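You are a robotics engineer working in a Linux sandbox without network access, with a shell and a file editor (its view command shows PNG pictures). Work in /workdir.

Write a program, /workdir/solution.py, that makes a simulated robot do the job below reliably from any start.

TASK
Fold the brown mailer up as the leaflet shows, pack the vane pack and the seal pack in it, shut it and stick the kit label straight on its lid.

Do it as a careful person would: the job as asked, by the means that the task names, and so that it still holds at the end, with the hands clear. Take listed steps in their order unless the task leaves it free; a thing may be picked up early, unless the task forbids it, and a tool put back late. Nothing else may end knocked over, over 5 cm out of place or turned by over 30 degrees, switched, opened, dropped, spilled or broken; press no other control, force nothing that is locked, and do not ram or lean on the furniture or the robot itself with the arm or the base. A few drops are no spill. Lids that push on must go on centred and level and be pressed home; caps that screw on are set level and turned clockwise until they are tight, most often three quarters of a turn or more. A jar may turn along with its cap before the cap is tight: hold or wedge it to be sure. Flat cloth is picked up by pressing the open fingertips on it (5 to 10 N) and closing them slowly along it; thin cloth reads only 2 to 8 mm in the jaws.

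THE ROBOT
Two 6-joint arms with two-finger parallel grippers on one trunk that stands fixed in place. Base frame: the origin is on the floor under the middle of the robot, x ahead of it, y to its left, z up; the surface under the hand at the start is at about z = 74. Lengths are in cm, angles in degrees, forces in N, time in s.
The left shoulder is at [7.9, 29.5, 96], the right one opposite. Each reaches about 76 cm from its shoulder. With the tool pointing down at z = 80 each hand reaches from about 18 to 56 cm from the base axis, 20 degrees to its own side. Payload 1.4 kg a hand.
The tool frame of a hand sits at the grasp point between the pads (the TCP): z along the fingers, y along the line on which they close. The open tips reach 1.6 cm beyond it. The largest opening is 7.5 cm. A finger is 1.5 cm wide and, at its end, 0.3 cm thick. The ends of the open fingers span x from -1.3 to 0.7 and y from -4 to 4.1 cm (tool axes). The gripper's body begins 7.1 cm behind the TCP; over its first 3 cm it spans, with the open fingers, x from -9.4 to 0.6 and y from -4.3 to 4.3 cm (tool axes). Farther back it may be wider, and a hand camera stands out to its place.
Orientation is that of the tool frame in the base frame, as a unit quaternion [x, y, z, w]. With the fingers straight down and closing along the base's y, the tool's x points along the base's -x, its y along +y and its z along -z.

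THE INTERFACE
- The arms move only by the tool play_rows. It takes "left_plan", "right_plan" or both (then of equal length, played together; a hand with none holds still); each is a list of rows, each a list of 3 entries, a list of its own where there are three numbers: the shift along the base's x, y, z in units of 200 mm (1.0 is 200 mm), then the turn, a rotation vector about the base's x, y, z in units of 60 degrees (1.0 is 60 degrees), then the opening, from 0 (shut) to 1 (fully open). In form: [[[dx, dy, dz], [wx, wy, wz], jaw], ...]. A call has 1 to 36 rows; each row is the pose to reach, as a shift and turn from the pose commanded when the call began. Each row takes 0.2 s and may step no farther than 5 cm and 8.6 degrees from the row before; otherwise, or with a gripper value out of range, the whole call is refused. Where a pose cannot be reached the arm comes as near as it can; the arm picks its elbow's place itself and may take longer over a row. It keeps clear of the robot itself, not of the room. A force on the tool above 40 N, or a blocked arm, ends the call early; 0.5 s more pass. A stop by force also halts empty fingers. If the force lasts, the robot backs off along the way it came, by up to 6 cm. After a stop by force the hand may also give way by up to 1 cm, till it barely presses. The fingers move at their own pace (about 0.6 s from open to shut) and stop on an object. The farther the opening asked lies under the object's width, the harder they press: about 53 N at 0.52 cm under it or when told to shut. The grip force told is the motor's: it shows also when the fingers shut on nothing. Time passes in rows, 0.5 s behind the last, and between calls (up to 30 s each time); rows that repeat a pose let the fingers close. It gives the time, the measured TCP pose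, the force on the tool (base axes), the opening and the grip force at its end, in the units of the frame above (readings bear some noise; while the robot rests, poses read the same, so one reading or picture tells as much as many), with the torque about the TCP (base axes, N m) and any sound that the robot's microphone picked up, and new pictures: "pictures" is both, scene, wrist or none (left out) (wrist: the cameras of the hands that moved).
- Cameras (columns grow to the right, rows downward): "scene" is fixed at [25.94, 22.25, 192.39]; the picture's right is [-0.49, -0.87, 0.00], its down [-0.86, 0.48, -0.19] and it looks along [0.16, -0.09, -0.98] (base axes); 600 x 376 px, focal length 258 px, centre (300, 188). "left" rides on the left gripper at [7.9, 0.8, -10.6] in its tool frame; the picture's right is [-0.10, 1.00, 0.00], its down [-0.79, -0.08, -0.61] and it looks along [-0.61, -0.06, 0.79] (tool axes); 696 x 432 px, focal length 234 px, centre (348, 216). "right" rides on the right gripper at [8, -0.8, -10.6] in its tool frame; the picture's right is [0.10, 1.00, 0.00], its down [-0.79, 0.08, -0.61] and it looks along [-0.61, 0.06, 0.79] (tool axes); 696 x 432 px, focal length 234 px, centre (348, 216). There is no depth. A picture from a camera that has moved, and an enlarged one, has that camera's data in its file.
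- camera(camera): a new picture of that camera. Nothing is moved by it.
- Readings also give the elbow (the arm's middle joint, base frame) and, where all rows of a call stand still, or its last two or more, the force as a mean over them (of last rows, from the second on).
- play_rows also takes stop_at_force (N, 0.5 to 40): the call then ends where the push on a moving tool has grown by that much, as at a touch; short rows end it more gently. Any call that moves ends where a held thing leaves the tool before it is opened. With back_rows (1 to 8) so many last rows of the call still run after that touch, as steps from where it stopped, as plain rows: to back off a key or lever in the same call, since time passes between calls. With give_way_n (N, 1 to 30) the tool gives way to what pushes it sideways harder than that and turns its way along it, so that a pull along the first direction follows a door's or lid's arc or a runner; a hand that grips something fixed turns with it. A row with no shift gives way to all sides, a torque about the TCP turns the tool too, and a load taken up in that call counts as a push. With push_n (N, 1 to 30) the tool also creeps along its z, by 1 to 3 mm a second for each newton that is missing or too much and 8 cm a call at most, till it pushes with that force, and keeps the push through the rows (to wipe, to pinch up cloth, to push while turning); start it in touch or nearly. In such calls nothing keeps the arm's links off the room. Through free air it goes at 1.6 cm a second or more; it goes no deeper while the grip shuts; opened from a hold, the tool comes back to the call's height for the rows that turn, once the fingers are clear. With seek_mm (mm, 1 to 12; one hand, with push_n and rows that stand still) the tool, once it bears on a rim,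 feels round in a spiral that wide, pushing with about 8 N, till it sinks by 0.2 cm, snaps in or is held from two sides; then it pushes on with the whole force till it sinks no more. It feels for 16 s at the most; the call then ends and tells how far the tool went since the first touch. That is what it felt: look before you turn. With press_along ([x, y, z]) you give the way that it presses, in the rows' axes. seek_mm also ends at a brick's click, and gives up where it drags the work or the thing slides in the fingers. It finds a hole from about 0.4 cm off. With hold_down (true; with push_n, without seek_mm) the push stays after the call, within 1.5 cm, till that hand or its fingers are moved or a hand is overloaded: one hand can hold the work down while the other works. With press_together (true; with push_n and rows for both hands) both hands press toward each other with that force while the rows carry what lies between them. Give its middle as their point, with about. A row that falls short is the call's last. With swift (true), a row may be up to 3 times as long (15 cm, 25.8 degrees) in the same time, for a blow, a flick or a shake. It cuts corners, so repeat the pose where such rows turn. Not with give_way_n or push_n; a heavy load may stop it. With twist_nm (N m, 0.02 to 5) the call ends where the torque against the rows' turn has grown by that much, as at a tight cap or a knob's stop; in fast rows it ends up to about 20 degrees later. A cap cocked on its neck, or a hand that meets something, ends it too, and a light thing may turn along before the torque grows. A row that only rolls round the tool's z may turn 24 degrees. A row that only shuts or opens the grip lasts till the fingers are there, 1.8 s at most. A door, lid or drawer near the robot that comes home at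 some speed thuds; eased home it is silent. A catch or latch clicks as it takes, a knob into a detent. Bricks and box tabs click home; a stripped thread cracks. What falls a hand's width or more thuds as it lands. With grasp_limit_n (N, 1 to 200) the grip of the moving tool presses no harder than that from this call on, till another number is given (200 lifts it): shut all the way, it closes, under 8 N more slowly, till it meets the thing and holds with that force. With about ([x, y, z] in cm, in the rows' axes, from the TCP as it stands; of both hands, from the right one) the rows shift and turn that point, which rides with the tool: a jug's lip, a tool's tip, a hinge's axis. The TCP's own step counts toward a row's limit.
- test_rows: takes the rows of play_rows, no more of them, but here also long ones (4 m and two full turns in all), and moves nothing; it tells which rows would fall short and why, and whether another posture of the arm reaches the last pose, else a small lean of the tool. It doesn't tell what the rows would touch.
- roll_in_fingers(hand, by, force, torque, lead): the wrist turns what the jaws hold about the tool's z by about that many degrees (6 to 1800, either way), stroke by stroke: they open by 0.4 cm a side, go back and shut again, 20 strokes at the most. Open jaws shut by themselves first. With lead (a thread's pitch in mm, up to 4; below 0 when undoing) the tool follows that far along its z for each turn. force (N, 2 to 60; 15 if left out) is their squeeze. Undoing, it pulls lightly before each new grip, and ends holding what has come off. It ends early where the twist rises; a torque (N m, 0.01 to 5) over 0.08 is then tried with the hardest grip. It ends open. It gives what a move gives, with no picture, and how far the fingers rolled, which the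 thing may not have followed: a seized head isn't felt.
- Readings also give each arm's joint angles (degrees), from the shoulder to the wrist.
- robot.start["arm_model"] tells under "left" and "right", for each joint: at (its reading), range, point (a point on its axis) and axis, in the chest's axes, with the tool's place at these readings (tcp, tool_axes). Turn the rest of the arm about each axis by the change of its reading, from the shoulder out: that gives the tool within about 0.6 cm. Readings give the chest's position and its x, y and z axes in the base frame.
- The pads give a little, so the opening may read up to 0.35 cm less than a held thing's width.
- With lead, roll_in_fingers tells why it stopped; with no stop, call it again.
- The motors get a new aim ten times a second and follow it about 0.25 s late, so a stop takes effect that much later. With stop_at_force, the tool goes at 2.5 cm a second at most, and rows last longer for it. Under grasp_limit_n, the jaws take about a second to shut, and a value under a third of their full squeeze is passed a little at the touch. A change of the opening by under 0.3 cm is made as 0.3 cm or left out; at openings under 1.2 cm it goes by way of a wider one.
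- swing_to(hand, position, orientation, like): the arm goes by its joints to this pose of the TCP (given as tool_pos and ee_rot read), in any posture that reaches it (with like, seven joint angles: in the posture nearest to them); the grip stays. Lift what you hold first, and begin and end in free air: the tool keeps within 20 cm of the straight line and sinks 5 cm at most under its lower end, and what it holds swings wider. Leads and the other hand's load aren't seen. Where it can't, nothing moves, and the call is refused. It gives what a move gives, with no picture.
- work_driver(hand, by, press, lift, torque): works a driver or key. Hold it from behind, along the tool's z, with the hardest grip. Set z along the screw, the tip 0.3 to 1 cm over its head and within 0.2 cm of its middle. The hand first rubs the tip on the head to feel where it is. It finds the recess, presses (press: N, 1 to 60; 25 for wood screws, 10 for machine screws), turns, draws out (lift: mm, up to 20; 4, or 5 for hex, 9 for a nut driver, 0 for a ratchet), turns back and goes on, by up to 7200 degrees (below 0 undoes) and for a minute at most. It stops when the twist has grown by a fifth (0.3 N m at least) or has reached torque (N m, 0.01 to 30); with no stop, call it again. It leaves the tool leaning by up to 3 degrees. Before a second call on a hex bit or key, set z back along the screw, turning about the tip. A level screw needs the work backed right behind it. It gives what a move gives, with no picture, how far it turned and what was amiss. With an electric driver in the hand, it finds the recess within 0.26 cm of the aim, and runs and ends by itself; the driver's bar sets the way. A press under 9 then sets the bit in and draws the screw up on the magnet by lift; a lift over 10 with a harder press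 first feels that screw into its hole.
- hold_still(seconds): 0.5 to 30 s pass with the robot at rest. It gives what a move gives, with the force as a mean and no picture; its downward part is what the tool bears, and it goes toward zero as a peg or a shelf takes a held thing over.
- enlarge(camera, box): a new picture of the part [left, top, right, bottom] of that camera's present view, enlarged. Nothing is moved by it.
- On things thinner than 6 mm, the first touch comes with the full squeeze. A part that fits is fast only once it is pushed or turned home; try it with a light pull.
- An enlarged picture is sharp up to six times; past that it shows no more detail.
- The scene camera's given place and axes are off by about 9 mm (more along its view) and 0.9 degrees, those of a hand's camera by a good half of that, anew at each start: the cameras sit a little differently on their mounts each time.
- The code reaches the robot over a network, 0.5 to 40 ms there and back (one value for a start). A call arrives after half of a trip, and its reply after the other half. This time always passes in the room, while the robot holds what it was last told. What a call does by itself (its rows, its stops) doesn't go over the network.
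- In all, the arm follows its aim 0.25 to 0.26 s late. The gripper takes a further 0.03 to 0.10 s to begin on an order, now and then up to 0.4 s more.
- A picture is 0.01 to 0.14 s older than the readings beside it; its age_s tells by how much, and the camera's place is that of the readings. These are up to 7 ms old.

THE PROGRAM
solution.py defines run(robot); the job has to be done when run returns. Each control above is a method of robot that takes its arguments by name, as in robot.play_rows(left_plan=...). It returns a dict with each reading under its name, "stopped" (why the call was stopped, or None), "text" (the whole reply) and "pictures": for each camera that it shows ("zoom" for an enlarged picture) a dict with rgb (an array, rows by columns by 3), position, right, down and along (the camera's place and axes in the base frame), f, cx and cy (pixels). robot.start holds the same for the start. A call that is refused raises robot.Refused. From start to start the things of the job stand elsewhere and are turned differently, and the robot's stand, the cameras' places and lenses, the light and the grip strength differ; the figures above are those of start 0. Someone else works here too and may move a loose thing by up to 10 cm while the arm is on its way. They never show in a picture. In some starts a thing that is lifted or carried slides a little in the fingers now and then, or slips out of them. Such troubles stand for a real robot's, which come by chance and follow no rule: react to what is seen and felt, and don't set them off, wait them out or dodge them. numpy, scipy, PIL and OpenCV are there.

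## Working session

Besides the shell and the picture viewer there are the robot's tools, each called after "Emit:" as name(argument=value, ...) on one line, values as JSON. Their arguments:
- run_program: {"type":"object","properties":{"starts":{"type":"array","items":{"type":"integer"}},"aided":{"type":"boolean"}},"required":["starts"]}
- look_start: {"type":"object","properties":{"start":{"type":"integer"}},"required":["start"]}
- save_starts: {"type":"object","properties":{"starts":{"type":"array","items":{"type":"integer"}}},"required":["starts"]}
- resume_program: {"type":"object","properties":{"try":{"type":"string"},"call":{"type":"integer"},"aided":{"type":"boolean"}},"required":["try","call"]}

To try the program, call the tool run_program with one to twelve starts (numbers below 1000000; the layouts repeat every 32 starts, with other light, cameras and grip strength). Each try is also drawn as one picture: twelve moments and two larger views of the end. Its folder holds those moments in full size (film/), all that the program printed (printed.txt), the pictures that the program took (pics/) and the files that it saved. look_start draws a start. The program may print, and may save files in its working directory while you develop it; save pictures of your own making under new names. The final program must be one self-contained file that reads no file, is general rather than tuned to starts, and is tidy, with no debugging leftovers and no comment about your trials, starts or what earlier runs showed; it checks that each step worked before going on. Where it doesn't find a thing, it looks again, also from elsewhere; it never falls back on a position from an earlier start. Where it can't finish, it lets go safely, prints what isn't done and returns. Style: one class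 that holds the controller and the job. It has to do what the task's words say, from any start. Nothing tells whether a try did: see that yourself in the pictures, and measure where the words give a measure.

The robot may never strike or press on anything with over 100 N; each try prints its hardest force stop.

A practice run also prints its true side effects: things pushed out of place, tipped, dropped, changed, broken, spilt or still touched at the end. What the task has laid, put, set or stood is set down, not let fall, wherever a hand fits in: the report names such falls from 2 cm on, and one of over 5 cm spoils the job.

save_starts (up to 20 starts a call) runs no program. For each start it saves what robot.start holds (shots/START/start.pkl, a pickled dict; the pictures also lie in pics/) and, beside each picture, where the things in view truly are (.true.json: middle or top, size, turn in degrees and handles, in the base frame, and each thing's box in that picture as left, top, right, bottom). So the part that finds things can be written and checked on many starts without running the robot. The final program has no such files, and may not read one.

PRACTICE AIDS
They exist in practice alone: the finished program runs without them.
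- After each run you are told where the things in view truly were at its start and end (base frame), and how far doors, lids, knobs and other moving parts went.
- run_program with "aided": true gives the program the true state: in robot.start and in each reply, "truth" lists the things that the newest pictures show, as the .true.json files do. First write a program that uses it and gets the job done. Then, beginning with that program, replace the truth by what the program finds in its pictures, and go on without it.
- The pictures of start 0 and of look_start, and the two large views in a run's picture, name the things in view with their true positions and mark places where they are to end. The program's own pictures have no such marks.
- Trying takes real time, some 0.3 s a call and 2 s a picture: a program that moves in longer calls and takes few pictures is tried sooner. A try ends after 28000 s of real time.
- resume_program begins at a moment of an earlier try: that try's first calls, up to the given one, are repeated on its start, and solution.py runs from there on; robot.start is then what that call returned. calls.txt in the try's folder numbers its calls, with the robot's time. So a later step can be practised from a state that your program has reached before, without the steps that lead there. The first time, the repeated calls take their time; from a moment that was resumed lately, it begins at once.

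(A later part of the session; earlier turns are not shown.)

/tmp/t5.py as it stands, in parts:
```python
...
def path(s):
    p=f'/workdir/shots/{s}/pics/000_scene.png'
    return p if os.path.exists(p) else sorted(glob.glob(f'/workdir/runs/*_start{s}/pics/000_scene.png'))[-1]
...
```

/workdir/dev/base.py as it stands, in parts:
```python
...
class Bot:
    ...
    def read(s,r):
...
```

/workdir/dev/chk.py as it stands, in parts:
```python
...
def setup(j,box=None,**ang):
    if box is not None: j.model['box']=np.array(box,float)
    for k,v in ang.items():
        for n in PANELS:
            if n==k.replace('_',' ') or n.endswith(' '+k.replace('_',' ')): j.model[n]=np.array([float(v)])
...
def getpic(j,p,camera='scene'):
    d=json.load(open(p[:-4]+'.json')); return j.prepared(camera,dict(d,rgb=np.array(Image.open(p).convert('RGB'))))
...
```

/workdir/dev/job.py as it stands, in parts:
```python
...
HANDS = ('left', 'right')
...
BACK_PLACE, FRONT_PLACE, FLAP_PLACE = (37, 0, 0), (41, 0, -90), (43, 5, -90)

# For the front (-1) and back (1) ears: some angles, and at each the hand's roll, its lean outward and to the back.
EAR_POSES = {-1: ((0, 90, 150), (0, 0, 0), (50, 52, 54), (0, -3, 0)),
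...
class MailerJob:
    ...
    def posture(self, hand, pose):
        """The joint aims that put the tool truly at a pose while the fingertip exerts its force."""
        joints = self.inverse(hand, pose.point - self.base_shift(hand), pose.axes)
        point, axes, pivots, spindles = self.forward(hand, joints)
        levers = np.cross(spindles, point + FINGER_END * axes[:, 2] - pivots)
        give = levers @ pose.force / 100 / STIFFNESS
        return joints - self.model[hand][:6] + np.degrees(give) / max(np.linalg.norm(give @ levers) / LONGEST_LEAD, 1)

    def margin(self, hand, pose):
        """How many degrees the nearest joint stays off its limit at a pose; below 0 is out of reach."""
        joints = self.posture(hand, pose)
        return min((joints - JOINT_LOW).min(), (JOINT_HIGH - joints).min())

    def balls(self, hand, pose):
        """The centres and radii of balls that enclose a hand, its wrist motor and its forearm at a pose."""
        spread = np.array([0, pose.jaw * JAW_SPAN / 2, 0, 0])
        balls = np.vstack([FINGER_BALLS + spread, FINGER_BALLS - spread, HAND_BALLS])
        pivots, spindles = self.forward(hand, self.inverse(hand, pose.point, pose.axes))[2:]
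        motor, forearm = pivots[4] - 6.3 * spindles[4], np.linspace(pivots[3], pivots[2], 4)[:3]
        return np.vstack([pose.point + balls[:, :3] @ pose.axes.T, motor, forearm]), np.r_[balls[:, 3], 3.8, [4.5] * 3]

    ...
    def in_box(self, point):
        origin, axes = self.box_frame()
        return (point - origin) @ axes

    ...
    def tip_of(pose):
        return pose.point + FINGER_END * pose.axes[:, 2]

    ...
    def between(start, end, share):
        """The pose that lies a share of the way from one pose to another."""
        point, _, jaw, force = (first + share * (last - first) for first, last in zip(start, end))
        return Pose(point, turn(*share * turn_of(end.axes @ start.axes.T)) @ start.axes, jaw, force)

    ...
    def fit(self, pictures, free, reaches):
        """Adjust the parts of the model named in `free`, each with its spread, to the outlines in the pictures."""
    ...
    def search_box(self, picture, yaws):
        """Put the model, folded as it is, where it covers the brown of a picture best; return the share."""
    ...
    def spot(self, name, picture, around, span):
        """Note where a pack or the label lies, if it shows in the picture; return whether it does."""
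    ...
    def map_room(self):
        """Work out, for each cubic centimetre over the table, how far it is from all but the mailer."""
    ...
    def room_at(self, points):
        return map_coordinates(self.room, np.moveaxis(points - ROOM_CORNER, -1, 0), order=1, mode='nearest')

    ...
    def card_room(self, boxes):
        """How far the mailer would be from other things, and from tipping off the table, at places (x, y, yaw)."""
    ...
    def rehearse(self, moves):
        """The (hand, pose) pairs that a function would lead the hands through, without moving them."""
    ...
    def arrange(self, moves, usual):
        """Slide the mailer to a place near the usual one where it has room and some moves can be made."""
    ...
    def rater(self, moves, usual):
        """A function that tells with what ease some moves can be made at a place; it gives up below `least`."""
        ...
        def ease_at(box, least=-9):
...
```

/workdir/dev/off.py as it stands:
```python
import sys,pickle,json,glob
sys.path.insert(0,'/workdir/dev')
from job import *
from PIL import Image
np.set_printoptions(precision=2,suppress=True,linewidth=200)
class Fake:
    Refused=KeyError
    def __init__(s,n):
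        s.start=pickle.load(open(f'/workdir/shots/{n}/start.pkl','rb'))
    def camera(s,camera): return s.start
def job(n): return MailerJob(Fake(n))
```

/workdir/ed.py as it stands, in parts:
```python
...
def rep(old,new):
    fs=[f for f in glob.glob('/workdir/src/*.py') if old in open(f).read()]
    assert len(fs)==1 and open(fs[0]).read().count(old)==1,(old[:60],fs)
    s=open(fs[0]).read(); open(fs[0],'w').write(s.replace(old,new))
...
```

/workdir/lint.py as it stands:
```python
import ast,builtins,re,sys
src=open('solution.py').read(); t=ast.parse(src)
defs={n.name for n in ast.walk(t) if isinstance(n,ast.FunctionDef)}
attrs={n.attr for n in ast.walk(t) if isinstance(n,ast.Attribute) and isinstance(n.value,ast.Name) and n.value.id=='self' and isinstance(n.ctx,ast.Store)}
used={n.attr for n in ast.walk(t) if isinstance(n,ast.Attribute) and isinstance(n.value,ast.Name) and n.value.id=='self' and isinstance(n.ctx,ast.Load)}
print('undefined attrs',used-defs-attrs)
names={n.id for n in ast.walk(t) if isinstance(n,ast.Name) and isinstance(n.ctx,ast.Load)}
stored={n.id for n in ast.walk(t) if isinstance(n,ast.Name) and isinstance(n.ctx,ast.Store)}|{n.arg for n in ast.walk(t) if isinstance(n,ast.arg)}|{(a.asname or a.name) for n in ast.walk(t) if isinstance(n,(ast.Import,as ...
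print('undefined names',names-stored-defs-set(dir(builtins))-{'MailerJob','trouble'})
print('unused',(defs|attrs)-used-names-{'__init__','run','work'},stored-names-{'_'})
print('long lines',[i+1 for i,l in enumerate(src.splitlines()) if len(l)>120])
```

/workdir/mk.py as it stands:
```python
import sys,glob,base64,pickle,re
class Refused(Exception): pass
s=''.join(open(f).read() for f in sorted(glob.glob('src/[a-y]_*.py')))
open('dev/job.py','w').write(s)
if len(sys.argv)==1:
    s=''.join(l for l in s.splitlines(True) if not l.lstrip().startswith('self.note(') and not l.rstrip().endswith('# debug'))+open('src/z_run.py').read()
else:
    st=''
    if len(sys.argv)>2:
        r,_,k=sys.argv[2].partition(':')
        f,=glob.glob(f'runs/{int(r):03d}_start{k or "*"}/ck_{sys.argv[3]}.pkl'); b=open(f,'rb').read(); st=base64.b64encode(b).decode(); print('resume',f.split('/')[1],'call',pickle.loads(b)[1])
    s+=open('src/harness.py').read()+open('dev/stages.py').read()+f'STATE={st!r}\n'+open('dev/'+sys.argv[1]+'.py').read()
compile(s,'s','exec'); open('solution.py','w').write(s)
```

View /workdir/m.png

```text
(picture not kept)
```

```bash
cd /workdir; cat src/e_slide.py
```

```text
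    # ------------------------------------------------------------------ sliding the mailer

    def angle(self, name):
        return self.model[name][0]

    def card_points(self, but=()):
        """Points all over the mailer as it stands, but for some of its panels."""
        points, owners = np.vstack([self.surface[0], self.edges[0]]), np.r_[self.surface[1], self.edges[2]]
        wanted = ~np.isin(np.array(list(PANELS))[owners], but)
        return self.placed(self.panel_frames(), points[wanted], owners[wanted])

    def card_room(self, boxes):
        """How far the mailer would be from other things, and from tipping off the table, at places (x, y, yaw)."""
        local = self.in_box(self.placed(self.panel_frames(), self.edges[0][::3], self.edges[2][::3]))
        flat = (boxes[..., 0] + 1j * boxes[..., 1])[..., None] + \
            np.exp(1j * np.radians(boxes[..., 2:])) * (local[:, 0] + 1j * local[:, 1])
        heights = np.broadcast_to(local[:, 2] + TABLE, flat.shape)
        footing = np.minimum(boxes[..., 0], flat.real.mean(-1)) - self.brink - 5
        return np.minimum(self.room_at(np.stack([flat.real, flat.imag, heights], -1)).min(-1), footing)

    def next_stop(self, goal):
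        """The end of the next straight slide on the best way for the mailer to a goal."""
        pitch, middle = np.array([2, 2, 7.5]), np.array([8, 16, 0])
        cells = np.moveaxis(np.indices((17, 33, 48)), 0, -1)
        boxes = goal + (cells - middle) * pitch
        remote = np.maximum(np.abs(boxes[..., :2] - (39, 0)) - (5, 9), 0).sum(-1)
        toll = 1 + 6 * np.maximum(2.5 - self.card_room(boxes), 0) ** 2 + (remote / 5) ** 2
        to_go = np.full(toll.shape, np.inf)
        to_go[tuple(middle)] = toll[tuple(middle)]
        cross = np.abs(np.indices((3, 3, 3)) - 1).sum(0) <= 1
        for _ in range(90):
            to_go = np.minimum(to_go, toll + minimum_filter(to_go, footprint=cross, mode='wrap'))
        moves = boxes - self.model['box']
        moves[..., 2] = wrap(moves[..., 2])
        near = np.abs(moves[..., 2]) <= 55
        start = (self.model['box'] - goal) / pitch + middle
        line = start + np.linspace(0.04, 0.96, 12)[:, None, None] * moves[near] / pitch
        effort = map_coordinates(toll, np.moveaxis(line, -1, 0), order=1, mode='grid-wrap').mean(0)
        costs = (to_go - toll / 2)[near] + (0.9 * effort - 0.5) * np.abs(moves[near] / pitch).sum(1)
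        return self.model['box'] + moves[near][costs.argmin()]

    def press_poses(self, hand, box):
        """For spots on the flat card, the easiest way to press there while the box goes to a place.

        Each is (ease, the pose now, the pose at the end).
        """
        origin, axes = self.box_frame()
        height = CARD if self.angle('back') < 12 else LID_TOP
        spots = FLAT_SPOTS[:2 if height > CARD else -2 if self.angle('front') > 8 else None]
        options = []
        for (x, y), way in product(spots, (-1, 1)):
            tip, ways = origin + axes @ (x * way, y, height), []
            home = heading(self.mount[hand] - tip)
            for roll, aside, lean in PRESS_STANCES:
                first = self.pose(tip, tool_axes(roll * SIDE[hand], polar(home + aside * SIDE[hand], lean)))
                shift = self.tip_of(self.carried(first, box)) - tip
                last = self.pose(tip + shift, first.axes, force=6 * shift / (np.linalg.norm(shift) + 0.1))
                ease = min(self.ease(hand, first), self.ease(hand, last), 2 - 0.01 * len(ways))
                ways.append((ease, first, last))
            options.append(max(ways, key=lambda way: way[0]))
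        return options

    def press_pair(self, box):
        """The best two poses, left and right, in which to slide the mailer to a place, and their ease."""
        options = [[(ease, first, [self.balls(hand, pose) for pose in (first, last)])
                    for ease, first, last in self.press_poses(hand, box)] for hand in HANDS]
        pairs = []
        for left_ease, left, left_balls in options[0]:
            for right_ease, right, right_balls in options[1]:
                ease = min(left_ease, right_ease, *(self.gap(*balls) - 1 for balls in zip(left_balls, right_balls)))
                merit = (ease + 3 * min(ease - 0.8, 0) + 0.2 * min(np.linalg.norm(left.point - right.point), 29)
                         - 0.1 * np.linalg.norm((left.point + right.point) / 2 - self.box_frame()[0]))
                pairs.append((merit, dict(left=left, right=right), ease))
        return max(pairs, key=lambda pair: pair[0])[1:]

    def slide(self, goal):
        """Press a fingertip of each hand on the mailer and slide it straight to a place, or part of the way."""
        for share in (1, 0.65, 0.35):
            box = self.model['box'] + share * (goal - self.model['box'])
            firsts, ease = self.press_pair(box)
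            if ease > 0.5:
                break
        self.check(ease > -1, 'the mailer is out of reach')
        self.approach(**{hand: self.shifted(first, 2 * UP) for hand, first in firsts.items()})
        stops, paths = np.linspace(self.model['box'], box, 9), {}
        for hand, first in firsts.items():
            tips = np.array([self.tip_of(self.carried(first, stop)) for stop in stops])
            ways = np.gradient(tips, axis=0)
            ways /= np.maximum(np.linalg.norm(ways, axis=1, keepdims=True), 0.1)
            paths[hand] = [self.pose(tip, first.axes, force=5.5 * way - 6 * UP) for tip, way in zip(tips, ways)]
        self.move(step=0.5, **{hand: [first, first._replace(force=-6 * UP)] for hand, first in firsts.items()})
        self.move(step=1.2, dwell=1, **paths)
        for _ in range(3):
            lacks = {hand: (self.tip_of(path[-1]) - self.fingertip(hand)) * (1, 1, 0) for hand, path in paths.items()}
            print('lacks', *[v[:2] for v in lacks.values()])  # debug
            if max(map(np.linalg.norm, lacks.values())) < 0.5:
                break
            self.move(step=0.6, dwell=1, **{hand: pose._replace(point=pose.point + lacks[hand].clip(-1, 1))
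                                            for hand, pose in self.goal.items()})
        self.move(step=1.2, **{hand: [path[-1]._replace(force=-3 * UP), self.shifted(path[-1], 2 * UP)]
                               for hand, path in paths.items()})
        self.model['box'] = box

    def on_panel(self, name, point):
        """Where a point of the flat blank is now, and the axes of its panel."""
        axes, shift = (frames[list(PANELS).index(name)] for frames in self.panel_frames())
        return shift + axes @ point, axes

    def carrying_grips(self, name, stops):
        """The grips on the front wall or the flap, each with its hand and the least ease on the way to each stop."""
        card, here = KDTree(self.in_box(self.card_points(but=[name]))), self.model['box']

        def ease(hand, grip, box, back):
            pose = self.carried(self.shifted(grip, -back * grip.axes[:, 2]), box)
            centres, radii = self.balls(hand, pose)
            room = card.query((centres - (*box[:2], TABLE)) @ turn(z=box[2]))[0] - radii
            return min(self.ease(hand, pose), room.min())

        spots, y = ((-3, 0, 3), -9.8) if name == 'front' else ((0,), 27.2)
        grips = []
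        for hand, x, roll, lean in product(HANDS, spots, (0, 180), (0, -25, 25)):
            tip, axes = self.on_panel(name, (x, y, CARD / 2))
            grip = self.pose(tip, axes @ turn(z=lean) @ turn(x=90 * np.sign(y)) @ turn(z=roll), 0.7)
            eases = [min(ease(hand, grip, box, back) for back in (0, 4.5)) for box in (here, *stops)]
            grips.append((hand, grip, np.minimum.accumulate(eases)[1:]))
        return grips

    def carry(self, goal):
        """Pinch the upright front wall, or else the flap, and take the mailer toward a place."""
        start, stops = self.model['box'], []
        while len(stops) < 12 and np.linalg.norm(wrap(goal - self.model['box'])) > 1:
            stop = self.next_stop(goal)
            stops += list(np.linspace(self.model['box'], stop, 4)[1:])
            self.model['box'] = stop
        self.model['box'] = start
        name = 'front' if self.angle('front') > 70 else 'flap'
        grips = self.carrying_grips(name, stops)
        for least in (1.5, 0.7, 0, -1):
            hand, grip, eases = max(grips, key=lambda grip: (10 + np.minimum(grip[2], 5))[grip[2] > least].sum())
            stops_reached = stops[:(eases > least).sum()]
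            if len(stops_reached) >= min(3, len(stops)):
                break
        print('carry', name, hand, eases)  # debug
        self.check(stops_reached, 'the mailer is out of reach')
        self.approach(**{hand: self.shifted(grip, -4.5 * grip.axes[:, 2]), OTHER[hand]: self.home(OTHER[hand])})
        self.move(**{hand: grip})
        self.pinch(hand, name)
        path = [self.carried(self.goal[hand], stop) for stop in (start, *stops_reached)]
        self.move(step=1.5, dwell=2, **{hand: [self.shifted(pose, 0.7 * UP) for pose in path] + path[-1:]})
        self.model['box'] = stops_reached[-1]
        self.move(dwell=2, **{hand: self.goal[hand]._replace(jaw=0.7)})
        self.withdraw(hand, 4.5)

    def rehearse(self, moves):
        """The (hand, pose) pairs that a function would lead the hands through, without moving them."""
        state, self.rehearsal = deepcopy((self.goal, self.model, self.spread)), []
        try:
            moves()
            return self.rehearsal
        finally:
            (self.goal, self.model, self.spread), self.rehearsal = state, None

    def arrange(self, moves, usual):
        """Slide the mailer to a place near the usual one where it has room and some moves can be made."""
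        usual = np.array(usual, float)
        ease_at = self.rater(moves, usual)
        goal = self.model['box']
        best = ease_at(goal) if abs(wrap(goal[2] - usual[2])) < 22 else -9
        print('here', goal, round(best, 1))  # debug
        if best > 1:
            return
        shifts = np.stack(np.meshgrid(range(-8, 9, 2), range(-10, 29, 2), range(-18, 19, 6)), -1).reshape(-1, 3)
        for place in usual + shifts[np.linalg.norm(shifts * (1, 0.8, 0.4), axis=1).argsort()]:
            ease = ease_at(place, best + 0.3)
            if ease > best + 0.3:
                goal, best = place, ease
            if best > 2:
                break
        print('place', goal, round(best, 1))  # debug
        for count in range(13):
            miss = np.linalg.norm(np.r_[goal[:2] - self.model['box'][:2], 0.35 * wrap(goal[2] - self.model['box'][2])])
            if miss < 1 + 0.8 * count and ease_at(self.model['box']) > min(1, best - 0.5) - 0.1 * count:
                return
            if self.angle('back') < 12 or self.angle('lid') > 80:
                self.slide(self.next_stop(goal))
            else:
                self.carry(goal)
            self.look()
        raise RuntimeError('the mailer does not follow the fingers')

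    def creased(self, name, angle, spread=8.0):
        """Note the angle at which a panel has been left, and how far it may be off."""
        self.model[name][0], self.spread[name] = angle, spread

    def rater(self, moves, usual):
        """A function that tells with what ease some moves can be made at a place; it gives up below `least`."""
        here, self.model['box'] = self.model['box'], usual
        poses = [(hand, self.carried(pose, (0, 0, 0))) for hand, pose in self.rehearse(moves)]
        self.model['box'] = here

        def ease_at(box, least=-9):
            ease, spin = self.card_room(box) - 0.5, turn(z=box[2])
            for index, (hand, pose) in enumerate(poses):
                if ease <= least:
                    poses.insert(0, poses.pop(max(index - 1, 0)))
                    break
                placed = Pose(spin @ pose.point + (*box[:2], 0), spin @ pose.axes, pose.jaw, spin @ pose.force)
                ease = min(ease, self.ease(hand, placed))
            return ease
        return ease_at
```

```bash
cd /workdir; cat > /tmp/t2.py <<'E'
import sys,time; sys.path.insert(0,'dev')
from chk import *
import job as J
j=job(1); j.note=lambda *a,**k:None
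j.things={'label':np.array([37.8,-20.1,19.]),'vane pack':np.array([28.8,54.3,0]),'seal pack':np.array([44.5,53.9,0])}
j.brink=21.; j.map_room()
def state(top):
    setup(j,(36.3,14.3,-99),front=89.6,back=89.6,front_ear=89,back_ear=89,flap=13,left_outer=89.6,left_top=89.6,left_inner=89.6,right_top=top,right_outer=0,right_inner=0)
    j.model['front ear' if False else 'lid'][0]=0
def corners(p):
    y=4.3 
    return p.point+np.array([(x,s*y,z) for x in (-9.4,-7,-4.4,0.6) for s in (-1,0,1) for z in (-7.1,-10.1)])@p.axes.T
for top in (0,35):
    state(top); f=partial(j.fold_side,'right')
    e=j.rater(f,np.array(FRONT_PLACE,float))
    print('top',top,'ease here',e(np.array([36.3,14.3,-99])),e(np.array([42.5,13.5,-72])))
    seq=j.rehearse(f); R=[p for h,p in seq if h=='right']
    D=[j.between(a,b,s) for a,b in zip(R,R[1:]) for s in (0,.25,.5,.75)]
    print(' balls',min((j.room_at(c)-r).min() for c,r in (j.balls('right',p) for p in D)),'corners',min(j.room_at(corners(p)).min() for p in D))
    t=time.time(); out=[]
    for x in range(33,50,2):
      for y in range(8,29,2):
        for w in range(-108,-71,6):
            v=e(np.array([x,y,w],float),1.0)
            if v>1: out.append((round(v,2),x,y,w))
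    print(sorted(out)[::-1][:25],len(out),time.time()-t)
E
python /tmp/t2.py
```

```text
top 0 ease here -2.2275674395690745 -3.5253868412608824
 balls -2.2275674395690634 corners -3.7062206243402986
[] 0 1.8724753856658936
top 35 ease here -1.6990772621877832 -3.5253868412608824
 balls -1.6990772621877865 corners -2.8678003884611174
[] 0 1.5751614570617676
```

```bash
cd /workdir; cat > /tmp/t3.py <<'E'
exec(open('/tmp/t2.py').read().split('for top in')[0])
def parts(box,f):
    j.model['box']=np.array(box,float); seq=j.rehearse(f); o={}
    for h in HANDS:
        P=[p for k,p in seq if k==h]
        m=[j.margin(h,p)/3 for p in P]; i=int(np.argmin(m)); q=j.posture(h,P[i])
        rr=[(j.room_at(c)-r) for c,r in (j.balls(h,p) for p in P)]; k=int(np.argmin([v.min() for v in rr]))
        o[h]=f"m {m[i]:.1f} at {j.in_box(j.tip_of(P[i])).round()} {q.round()} room {rr[k].min():.1f} {BN[rr[k].argmin()]} at {j.in_box(j.tip_of(P[k])).round()} {j.balls(h,P[k])[0][rr[k].argmin()].round()}"
    return f"card {j.card_room(np.array(box,float)):.1f}\n    L {o['left']}\n    R {o['right']}"
state(0); f=partial(j.fold_side,'right')
e=j.rater(f,np.array(FRONT_PLACE,float)); out=[]
for x in range(29,56,2):
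  for y in range(8,39,2):
    for w in range(-132,-47,6):
        v=e(np.array([x,y,w],float),-1.5)
        if v>-1.5: out.append((round(v,2),x,y,w))
out=sorted(out)[::-1]; print([(float(a),b,c,d) for a,b,c,d in out[:30]])
for b in [o[1:] for o in out[:2]]+[(36.3,14.3,-99),(41,20,-90),(41,24,-90),(41,28,-90),(43,20,-78),(45,24,-78),(41,22,-102)]: print(b,parts(b,f))
E
python /tmp/t3.py; grep -h "place\|here" runs/*_start1/out.txt | tail -30
```

```text
[(-0.79, 35, 22, -60), (-0.83, 33, 22, -66), (-0.97, 31, 22, -72), (-0.99, 31, 22, -78), (-1.14, 35, 20, -66), (-1.2, 33, 20, -66), (-1.26, 33, 22, -72), (-1.27, 37, 20, -72), (-1.38, 35, 20, -60), (-1.39, 29, 22, -78)]
(35, 22, -60) card 7.6
    L m 3.4 at [-5. -6.  4.] [ -3.  -4. 163.   9.  26.  52.] room -0.5 cam at [-8. -6.  8.] [19. 37. 88.]
    R m -0.8 at [12.  0.  8.] [60. 74. 22. 69. 32. 20.] room -0.4 cam at [23. -0.  2.] [ 42. -11.  82.]
(33, 22, -66) card 6.2
    L m 3.2 at [-5. -6.  4.] [  1.  -7. 163.  15.  28.  63.] room -0.8 cam at [-8. -6.  8.] [19. 39. 88.]
    R m 2.1 at [12.  0.  8.] [62. 69. 30. 70. 33. 30.] room 0.3 body at [23.  0.  2.] [46. -8. 83.]
(36.3, 14.3, -99) card 4.2
    L m 5.2 at [-8. -6.  8.] [ -0.  10. 129.  47.  35. 100.] room 9.3 g3 at [-5. -6.  4.] [29. 22. 86.]
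    R m 2.4 at [12. -0.  8.] [58. 58. 51. 79. 33. 65.] room -2.2 body at [23.  0.  2.] [ 31. -18.  83.]
(41, 20, -90) card 8.7
    L m 4.9 at [-8. -6.  8.] [  9.  16. 122.  49.  34. 101.] room 12.9 g3 at [-8. -6.  8.] [33. 29. 89.]
    R m -3.6 at [12. -0.  8.] [56. 78. 13. 90. 34. 52.] room -2.4 body at [23. -0.  2.] [ 41. -13.  83.]
(41, 24, -90) card 12.7
    L m 1.9 at [-8. -6.  8.] [ 17.  19. 118.  55.  33. 110.] room 10.1 cam at [-5. -6.  4.] [35. 43. 84.]
    R m -3.6 at [14. -0.  8.] [56. 78. 13. 84. 29. 52.] room -0.9 fin at [23. -0.  2.] [ 45. -10.  83.]
(41, 28, -90) card 12.8
    L m -0.8 at [-8. -6.  8.] [ 24.  23. 113.  60.  32. 118.] room 7.5 cam at [-5. -6.  4.] [35. 47. 84.]
    R m -3.7 at [15. -0.  7.] [56. 78. 13. 77. 25. 52.] room 1.2 wrist at [23. -0.  2.] [ 42. -11.  87.]
(43, 20, -78) card 8.4
    L m 10.9 at [-8. -6.  8.] [  6.  11. 128.  37.  35.  83.] room 13.0 cam at [-8. -6.  8.] [33. 40. 88.]
    R m -3.6 at [14.  0.  8.] [50. 77. 13. 75. 27. 31.] room -1.3 cam at [23.  0.  2.] [ 39. -13.  82.]
(45, 24, -78) card 12.4
    L m 8.1 at [-8. -6.  8.] [ 13.  17. 120.  44.  35.  92.] room 11.4 cam at [-5. -6.  4.] [35. 41. 84.]
    R m -3.7 at [15. -0.  7.] [48. 78. 13. 69. 20. 31.] room 1.0 cam at [23.  0.  2.] [41. -9. 82.]
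(41, 22, -102) card 10.3
    L m -1.4 at [-8. -6.  8.] [ 13.  25. 109.  62.  31. 120.] room 10.1 cam at [-5. -6.  4.] [39. 41. 84.]
    R m -4.2 at [12. -0.  8.] [58. 79. 13. 99. 32. 69.] room -1.0 fin at [23. -0.  2.] [ 38. -12.  83.]
here [ 45.08  13.31 -55.22] -9
place [37.  8.  6.] 1.6
here [36.33  8.28  2.08] -0.1
place [37.  8.  6.] 1.6
here [36.56  8.37  3.71] -9
place [ 49.  10. -78.] 2.3
here [ 48.27   9.86 -77.4 ] -0.2
place [ 47.  12. -72.] 2.3
here [ 46.92  11.85 -72.28] 2.3
here [ 47.37  11.65 -73.31] -3.4
place [ 35.  20. -78.] 1.8
here [ 34.26  20.05 -76.59] -2.8
place [ 35.  24. -72.] 0.2
here [ 34.47  24.17 -70.89] 3.9
here [ 34.85  24.05 -70.84] 2.1
here [ 34.82  24.07 -70.88] -3.4
place [ 43.   5. -90.] 6.1
here [ 41.96   4.82 -89.12] 0.2
place [ 37.   4. -96.] 3.1
here [ 36.03   4.35 -94.27] -4.0
place [ 41.   0. -90.] 0.9
here [ 39.92   0.58 -88.67] -3.4
place [ 41.   6. -96.] 2.3
here [ 40.12   5.99 -96.33] -9
place [ 43.  15. -75.] 2.4
```

```bash
cd /workdir; cat > /tmp/t4.py <<'E'
exec(open('/tmp/t3.py').read().split('state(0); f=')[0])
D='runs/139_start225/pics/'
j.balance={}
for n in ('458','472','518'):
    state(0); pic=getpic(j,D+n+'_zoom.png'); j.search_box(pic,np.arange(-130,-50,4)); j.fit([pic],{'box':(2,2,5)},(2.5,1.2,.6)); b=j.model['box'].copy(); print(n,b, j.spot('label',pic,np.array([40,-20,74]),20), j.things['label'])
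    print(parts(b,partial(j.fold_side,'right')))
for b in ((33,22,-72),(37,20,-72),(35,24,-72),(33,22,-66),(35,22,-66),(33,18,-84),(33,20,-84),(31,18,-90),(31,16,-96),(29,16,-96),(29,14,-102),(33,14,-108)): state(0); print(b,parts(b,partial(j.fold_side,'right')))
E
python /tmp/t4.py
```

```text
ends 88.18674 175.8252
458 [ 40.24  21.07 -89.29] True [ 37.7 -20.6  20. ]
card 9.8
    L m 4.3 at [-8. -6.  8.] [ 12.  15. 124.  49.  34. 103.] room 12.0 g3 at [-8. -6.  8.] [32. 30. 90.]
    R m -3.6 at [12. -0.  8.] [57. 78. 13. 91. 34. 53.] room -2.0 body at [23.  0.  2.] [ 41. -12.  83.]
ends 87.70355 176.0617
472 [ 39.95  15.7  -71.25] True [ 37.7 -20.6  20. ]
card 4.4
    L m 8.7 at [-5. -6.  4.] [-12.  12. 147.  11.  26.  54.] room 7.7 cam at [-8. -6.  8.] [27. 34. 88.]
    R m 8.3 at [12.  0.  8.] [53. 60. 49. 58. 33. 25.] room -1.8 body at [18.  0.  2.] [ 46. -11.  82.]
ends 88.20031 175.14343
518 [  36.03   13.5  -101.29] True [ 37.7 -20.6  20. ]
card 4.0
    L m 4.8 at [-8. -6.  8.] [ -2.  11. 128.  47.  34. 102.] room 9.3 g3 at [-5. -6.  4.] [29. 21. 86.]
    R m 1.3 at [16. -0.  7.] [ 32.  38. 159. -82. -18.  71.] room -2.0 fin at [23. -0.  2.] [ 33. -20.  83.]
(33, 22, -72) card 7.0
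    L m 4.5 at [-5. -6.  4.] [  5.  -3. 160.  19.  30.  74.] room 1.0 cam at [-8. -6.  8.] [21. 40. 88.]
    R m -1.3 at [12.  0.  8.] [63. 74. 20. 80. 34. 38.] room -0.9 body at [23. -0.  2.] [43. -9. 83.]
(37, 20, -72) card 9.3
    L m 6.9 at [-5. -6.  4.] [ -2.   6. 152.  16.  29.  66.] room 5.0 cam at [-8. -6.  8.] [25. 38. 88.]
    R m -0.1 at [12.  0.  8.] [58. 72. 24. 75. 34. 32.] room -0.9 body at [23. -0.  2.] [ 47. -11.  83.]
(35, 24, -72) card 9.0
    L m 6.5 at [-5. -6.  4.] [ 10.   3. 154.  22.  31.  80.] room 3.1 cam at [-8. -6.  8.] [23. 42. 88.]
    R m -3.6 at [12.  0.  8.] [62. 78. 13. 82. 34. 37.] room 0.9 body at [23. -0.  2.] [45. -7. 83.]
(33, 22, -66) card 6.2
    L m 3.2 at [-5. -6.  4.] [  1.  -7. 163.  15.  28.  63.] room -0.8 cam at [-8. -6.  8.] [19. 39. 88.]
    R m 2.1 at [12.  0.  8.] [62. 69. 30. 70. 33. 30.] room 0.6 wrist at [18. -0.  2.] [ 43. -10.  86.]
(35, 22, -66) card 8.2
    L m 4.6 at [-5. -6.  4.] [  1.  -1. 159.  14.  28.  63.] room 1.2 cam at [-8. -6.  8.] [21. 39. 88.]
    R m -3.6 at [12.  0.  8.] [60. 78. 13. 77. 33. 28.] room 0.5 cam at [23.  0.  2.] [ 38. -11.  82.]
(33, 18, -84) card 7.0
    L m 6.4 at [-5. -6.  4.] [ -2.   3. 154.  22.  31.  80.] room 4.0 g3 at [-8. -6.  8.] [24. 26. 90.]
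    R m 4.4 at [12.  0.  8.] [62. 59. 49. 73. 34. 52.] room -2.4 body at [23. -0.  2.] [ 36. -15.  83.]
(33, 20, -84) card 7.0
    L m 6.4 at [-8. -6.  8.] [ 12.  -4. 145.  44.  35.  97.] room 4.0 g3 at [-8. -6.  8.] [24. 28. 90.]
    R m 1.5 at [12.  0.  8.] [63. 68. 33. 82. 34. 53.] room -1.8 fin at [23. -0.  2.] [ 40. -13.  83.]
(31, 18, -90) card 5.0
    L m 5.3 at [-8. -6.  8.] [  8.  -5. 146.  46.  35. 100.] room 2.9 g3 at [-8. -6.  8.] [23. 27. 89.]
    R m 2.6 at [12. -0.  8.] [64. 59. 50. 78. 33. 62.] room -2.0 fin at [23. -0.  2.] [ 35. -16.  83.]
(31, 16, -96) card 5.0
    L m 4.8 at [-8. -6.  8.] [  4.  -2. 142.  46.  34. 102.] room 3.6 g3 at [-5. -6.  4.] [23. 23. 86.]
    R m 0.5 at [16. -0.  7.] [ 38.  38. 161. -84. -17.  71.] room -4.7 cam at [22. -0.  5.] [ 16. -10.  84.]
(29, 16, -96) card 3.0
    L m 4.6 at [-8. -6.  8.] [  4.  -6. 147.  47.  34. 102.] room 1.6 g3 at [-5. -6.  4.] [21. 23. 86.]
    R m -1.0 at [16. -0.  7.] [ 42.  39. 164. -89. -14.  72.] room -6.7 cam at [22. -0.  5.] [ 14. -10.  84.]
(29, 14, -102) card 3.0
    L m 4.2 at [-8. -6.  8.] [ -1.  -3. 143.  47.  34. 103.] room 2.4 g3 at [-5. -6.  4.] [22. 22. 86.]
    R m -5.4 at [20. -0.  3.] [  41.   50.  173. -102.   -6.   70.] room -7.7 cam at [22.  0.  5.] [ 11. -10.  84.]
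(33, 14, -108) card 6.7
    L m 1.5 at [-8. -6.  8.] [ -0.  11. 129.  52.  33. 111.] room 7.3 g3 at [-5. -6.  4.] [27. 23. 86.]
    R m -3.5 at [20.  0.  3.] [ 43.  47. 171. -97.   1.  74.] room -7.6 cam at [22. -0.  5.] [13. -8. 84.]
```

```bash
cd /workdir; cat > /tmp/e.py <<'E'
from ed import *
rep('''        shifts = np.stack(np.meshgrid(range(-8, 9, 2), range(-10, 29, 2), range(-18, 19, 6)), -1).reshape(-1, 3)
        for place in usual + shifts[np.linalg.norm(shifts * (1, 0.8, 0.4), axis=1).argsort()]:
            ease = ease_at(place, best + 0.3)
            if ease > best + 0.3:
                goal, best = place, ease
            if best > 2:
                break
''','''        for grid, gain, enough in PLACE_SEARCHES:
            shifts = np.stack(np.meshgrid(*grid), -1).reshape(-1, 3)
            for place in usual + shifts[np.linalg.norm(shifts * (1, 0.8, 0.4), axis=1).argsort()]:
                if best > enough:
                    break
                ease = ease_at(place, best + gain)
                if ease > best + gain:
                    goal, best = place, ease
''')
rep('''# For the front (-1) and back (1) ears''','''# The searches round a usual place, a coarse one and, for a tight table, a fine and wider one: the shifts (x, y, yaw)
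# to try, how much more ease a farther place has to give, and the ease that is enough.
PLACE_SEARCHES = [((range(-8, 9, 2), range(-10, 29, 2), range(-18, 19, 6)), 0.3, 2),
                  ((range(-10, 11), range(-10, 29), range(-33, 34, 3)), 0.15, 0.3)]

# For the front (-1) and back (1) ears''')
E
PYTHONPATH=. python /tmp/e.py; python mk.py; python lint.py; cat > /tmp/t5.py <<'E'
exec(open('/tmp/t3.py').read().split('state(0); f=')[0])
j.things['label']=np.array([37.7,-20.6,20.]); j.map_room()
class Stop(Exception): pass
def carry(goal):
    G.append(goal); raise Stop
j.carry=carry
for off in (0,2,-2):
  for top in (0,):
    state(top); j.model['box']=np.array([40.24,21.07,-89.29]); j.model['right'][2]=off; G=[]; t=time.time()
    try: j.arrange(partial(j.fold_side,'right'),FRONT_PLACE)
    except Stop: pass
    print(off,top,round(time.time()-t,1)); b=G[0]; print(parts(b,partial(j.fold_side,'right')))
    seq=j.rehearse(partial(j.fold_side,'right')); R=[p for h,p in seq if h=='right']
    D=[j.between(a,b,s) for a,b in zip(R,R[1:]) for s in (0,.25,.5,.75)]
    print('   corners',min(j.room_at(corners(p)).min() for p in D))
E
python /tmp/t5.py
```

```text
undefined attrs set()
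undefined names set()
unused set() set()
long lines []
here [ 40.24  21.07 -89.29] -3.6
place [ 35.  21. -69.] -0.2
0 0 35.8
card 8.6
    L m 5.0 at [-5. -6.  4.] [ -0.  -0. 158.  15.  29.  64.] room 2.1 cam at [-8. -6.  8.] [22. 39. 88.]
    R m 1.4 at [12. -0.  8.] [60. 70. 28. 72. 33. 31.] room -0.2 body at [23. -0.  2.] [ 47. -10.  83.]
   corners -1.0401137219532854
here [ 40.24  21.07 -89.29] -4.3
place [ 35.  22. -66.] 0.5
2 0 30.4
card 8.2
    L m 4.6 at [-5. -6.  4.] [  1.  -1. 159.  14.  28.  63.] room 1.2 cam at [-8. -6.  8.] [21. 39. 88.]
    R m 0.5 at [12.  0.  8.] [62. 71. 25. 70. 33. 29.] room 0.5 cam at [23.  0.  2.] [ 38. -11.  82.]
   corners 2.159055749629367
here [ 40.24  21.07 -89.29] -3.0
place [ 34.  21. -66.] -0.2
-2 0 28.6
card 7.2
    L m 3.7 at [-5. -6.  4.] [ -2.  -4. 162.  12.  28.  59.] room 0.2 cam at [-8. -6.  8.] [20. 38. 88.]
    R m 2.0 at [12.  0.  8.] [60. 70. 30. 70. 33. 27.] room -0.2 cam at [23.  0.  2.] [ 37. -12.  82.]
   corners 0.5701704935514849
```

```bash
cd /workdir; python mk.py; python lint.py; cp solution.py /tmp/solution_140.py; rm -rf /tmp/src_140; cp -r src /tmp/src_140; diff /tmp/solution_138.py solution.py
```

```text
undefined attrs set()
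undefined names set()
unused set() set()
long lines []
103a104,108
> # The searches round a usual place, a coarse one and, for a tight table, a fine and wider one: the shifts (x, y, yaw)
> # to try, how much more ease a farther place has to give, and the ease that is enough.
> PLACE_SEARCHES = [((range(-8, 9, 2), range(-10, 29, 2), range(-18, 19, 6)), 0.3, 2),
>                   ((range(-10, 11), range(-10, 29), range(-33, 34, 3)), 0.15, 0.3)]
> 
1110,1116c1115,1122
<         shifts = np.stack(np.meshgrid(range(-8, 9, 2), range(-10, 29, 2), range(-18, 19, 6)), -1).reshape(-1, 3)
<         for place in usual + shifts[np.linalg.norm(shifts * (1, 0.8, 0.4), axis=1).argsort()]:
<             ease = ease_at(place, best + 0.3)
<             if ease > best + 0.3:
<                 goal, best = place, ease
<             if best > 2:
<                 break
---
>         for grid, gain, enough in PLACE_SEARCHES:
>             shifts = np.stack(np.meshgrid(*grid), -1).reshape(-1, 3)
>             for place in usual + shifts[np.linalg.norm(shifts * (1, 0.8, 0.4), axis=1).argsort()]:
>                 if best > enough:
>                     break
>                 ease = ease_at(place, best + gain)
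>                 if ease > best + gain:
>                     goal, best = place, ease
```

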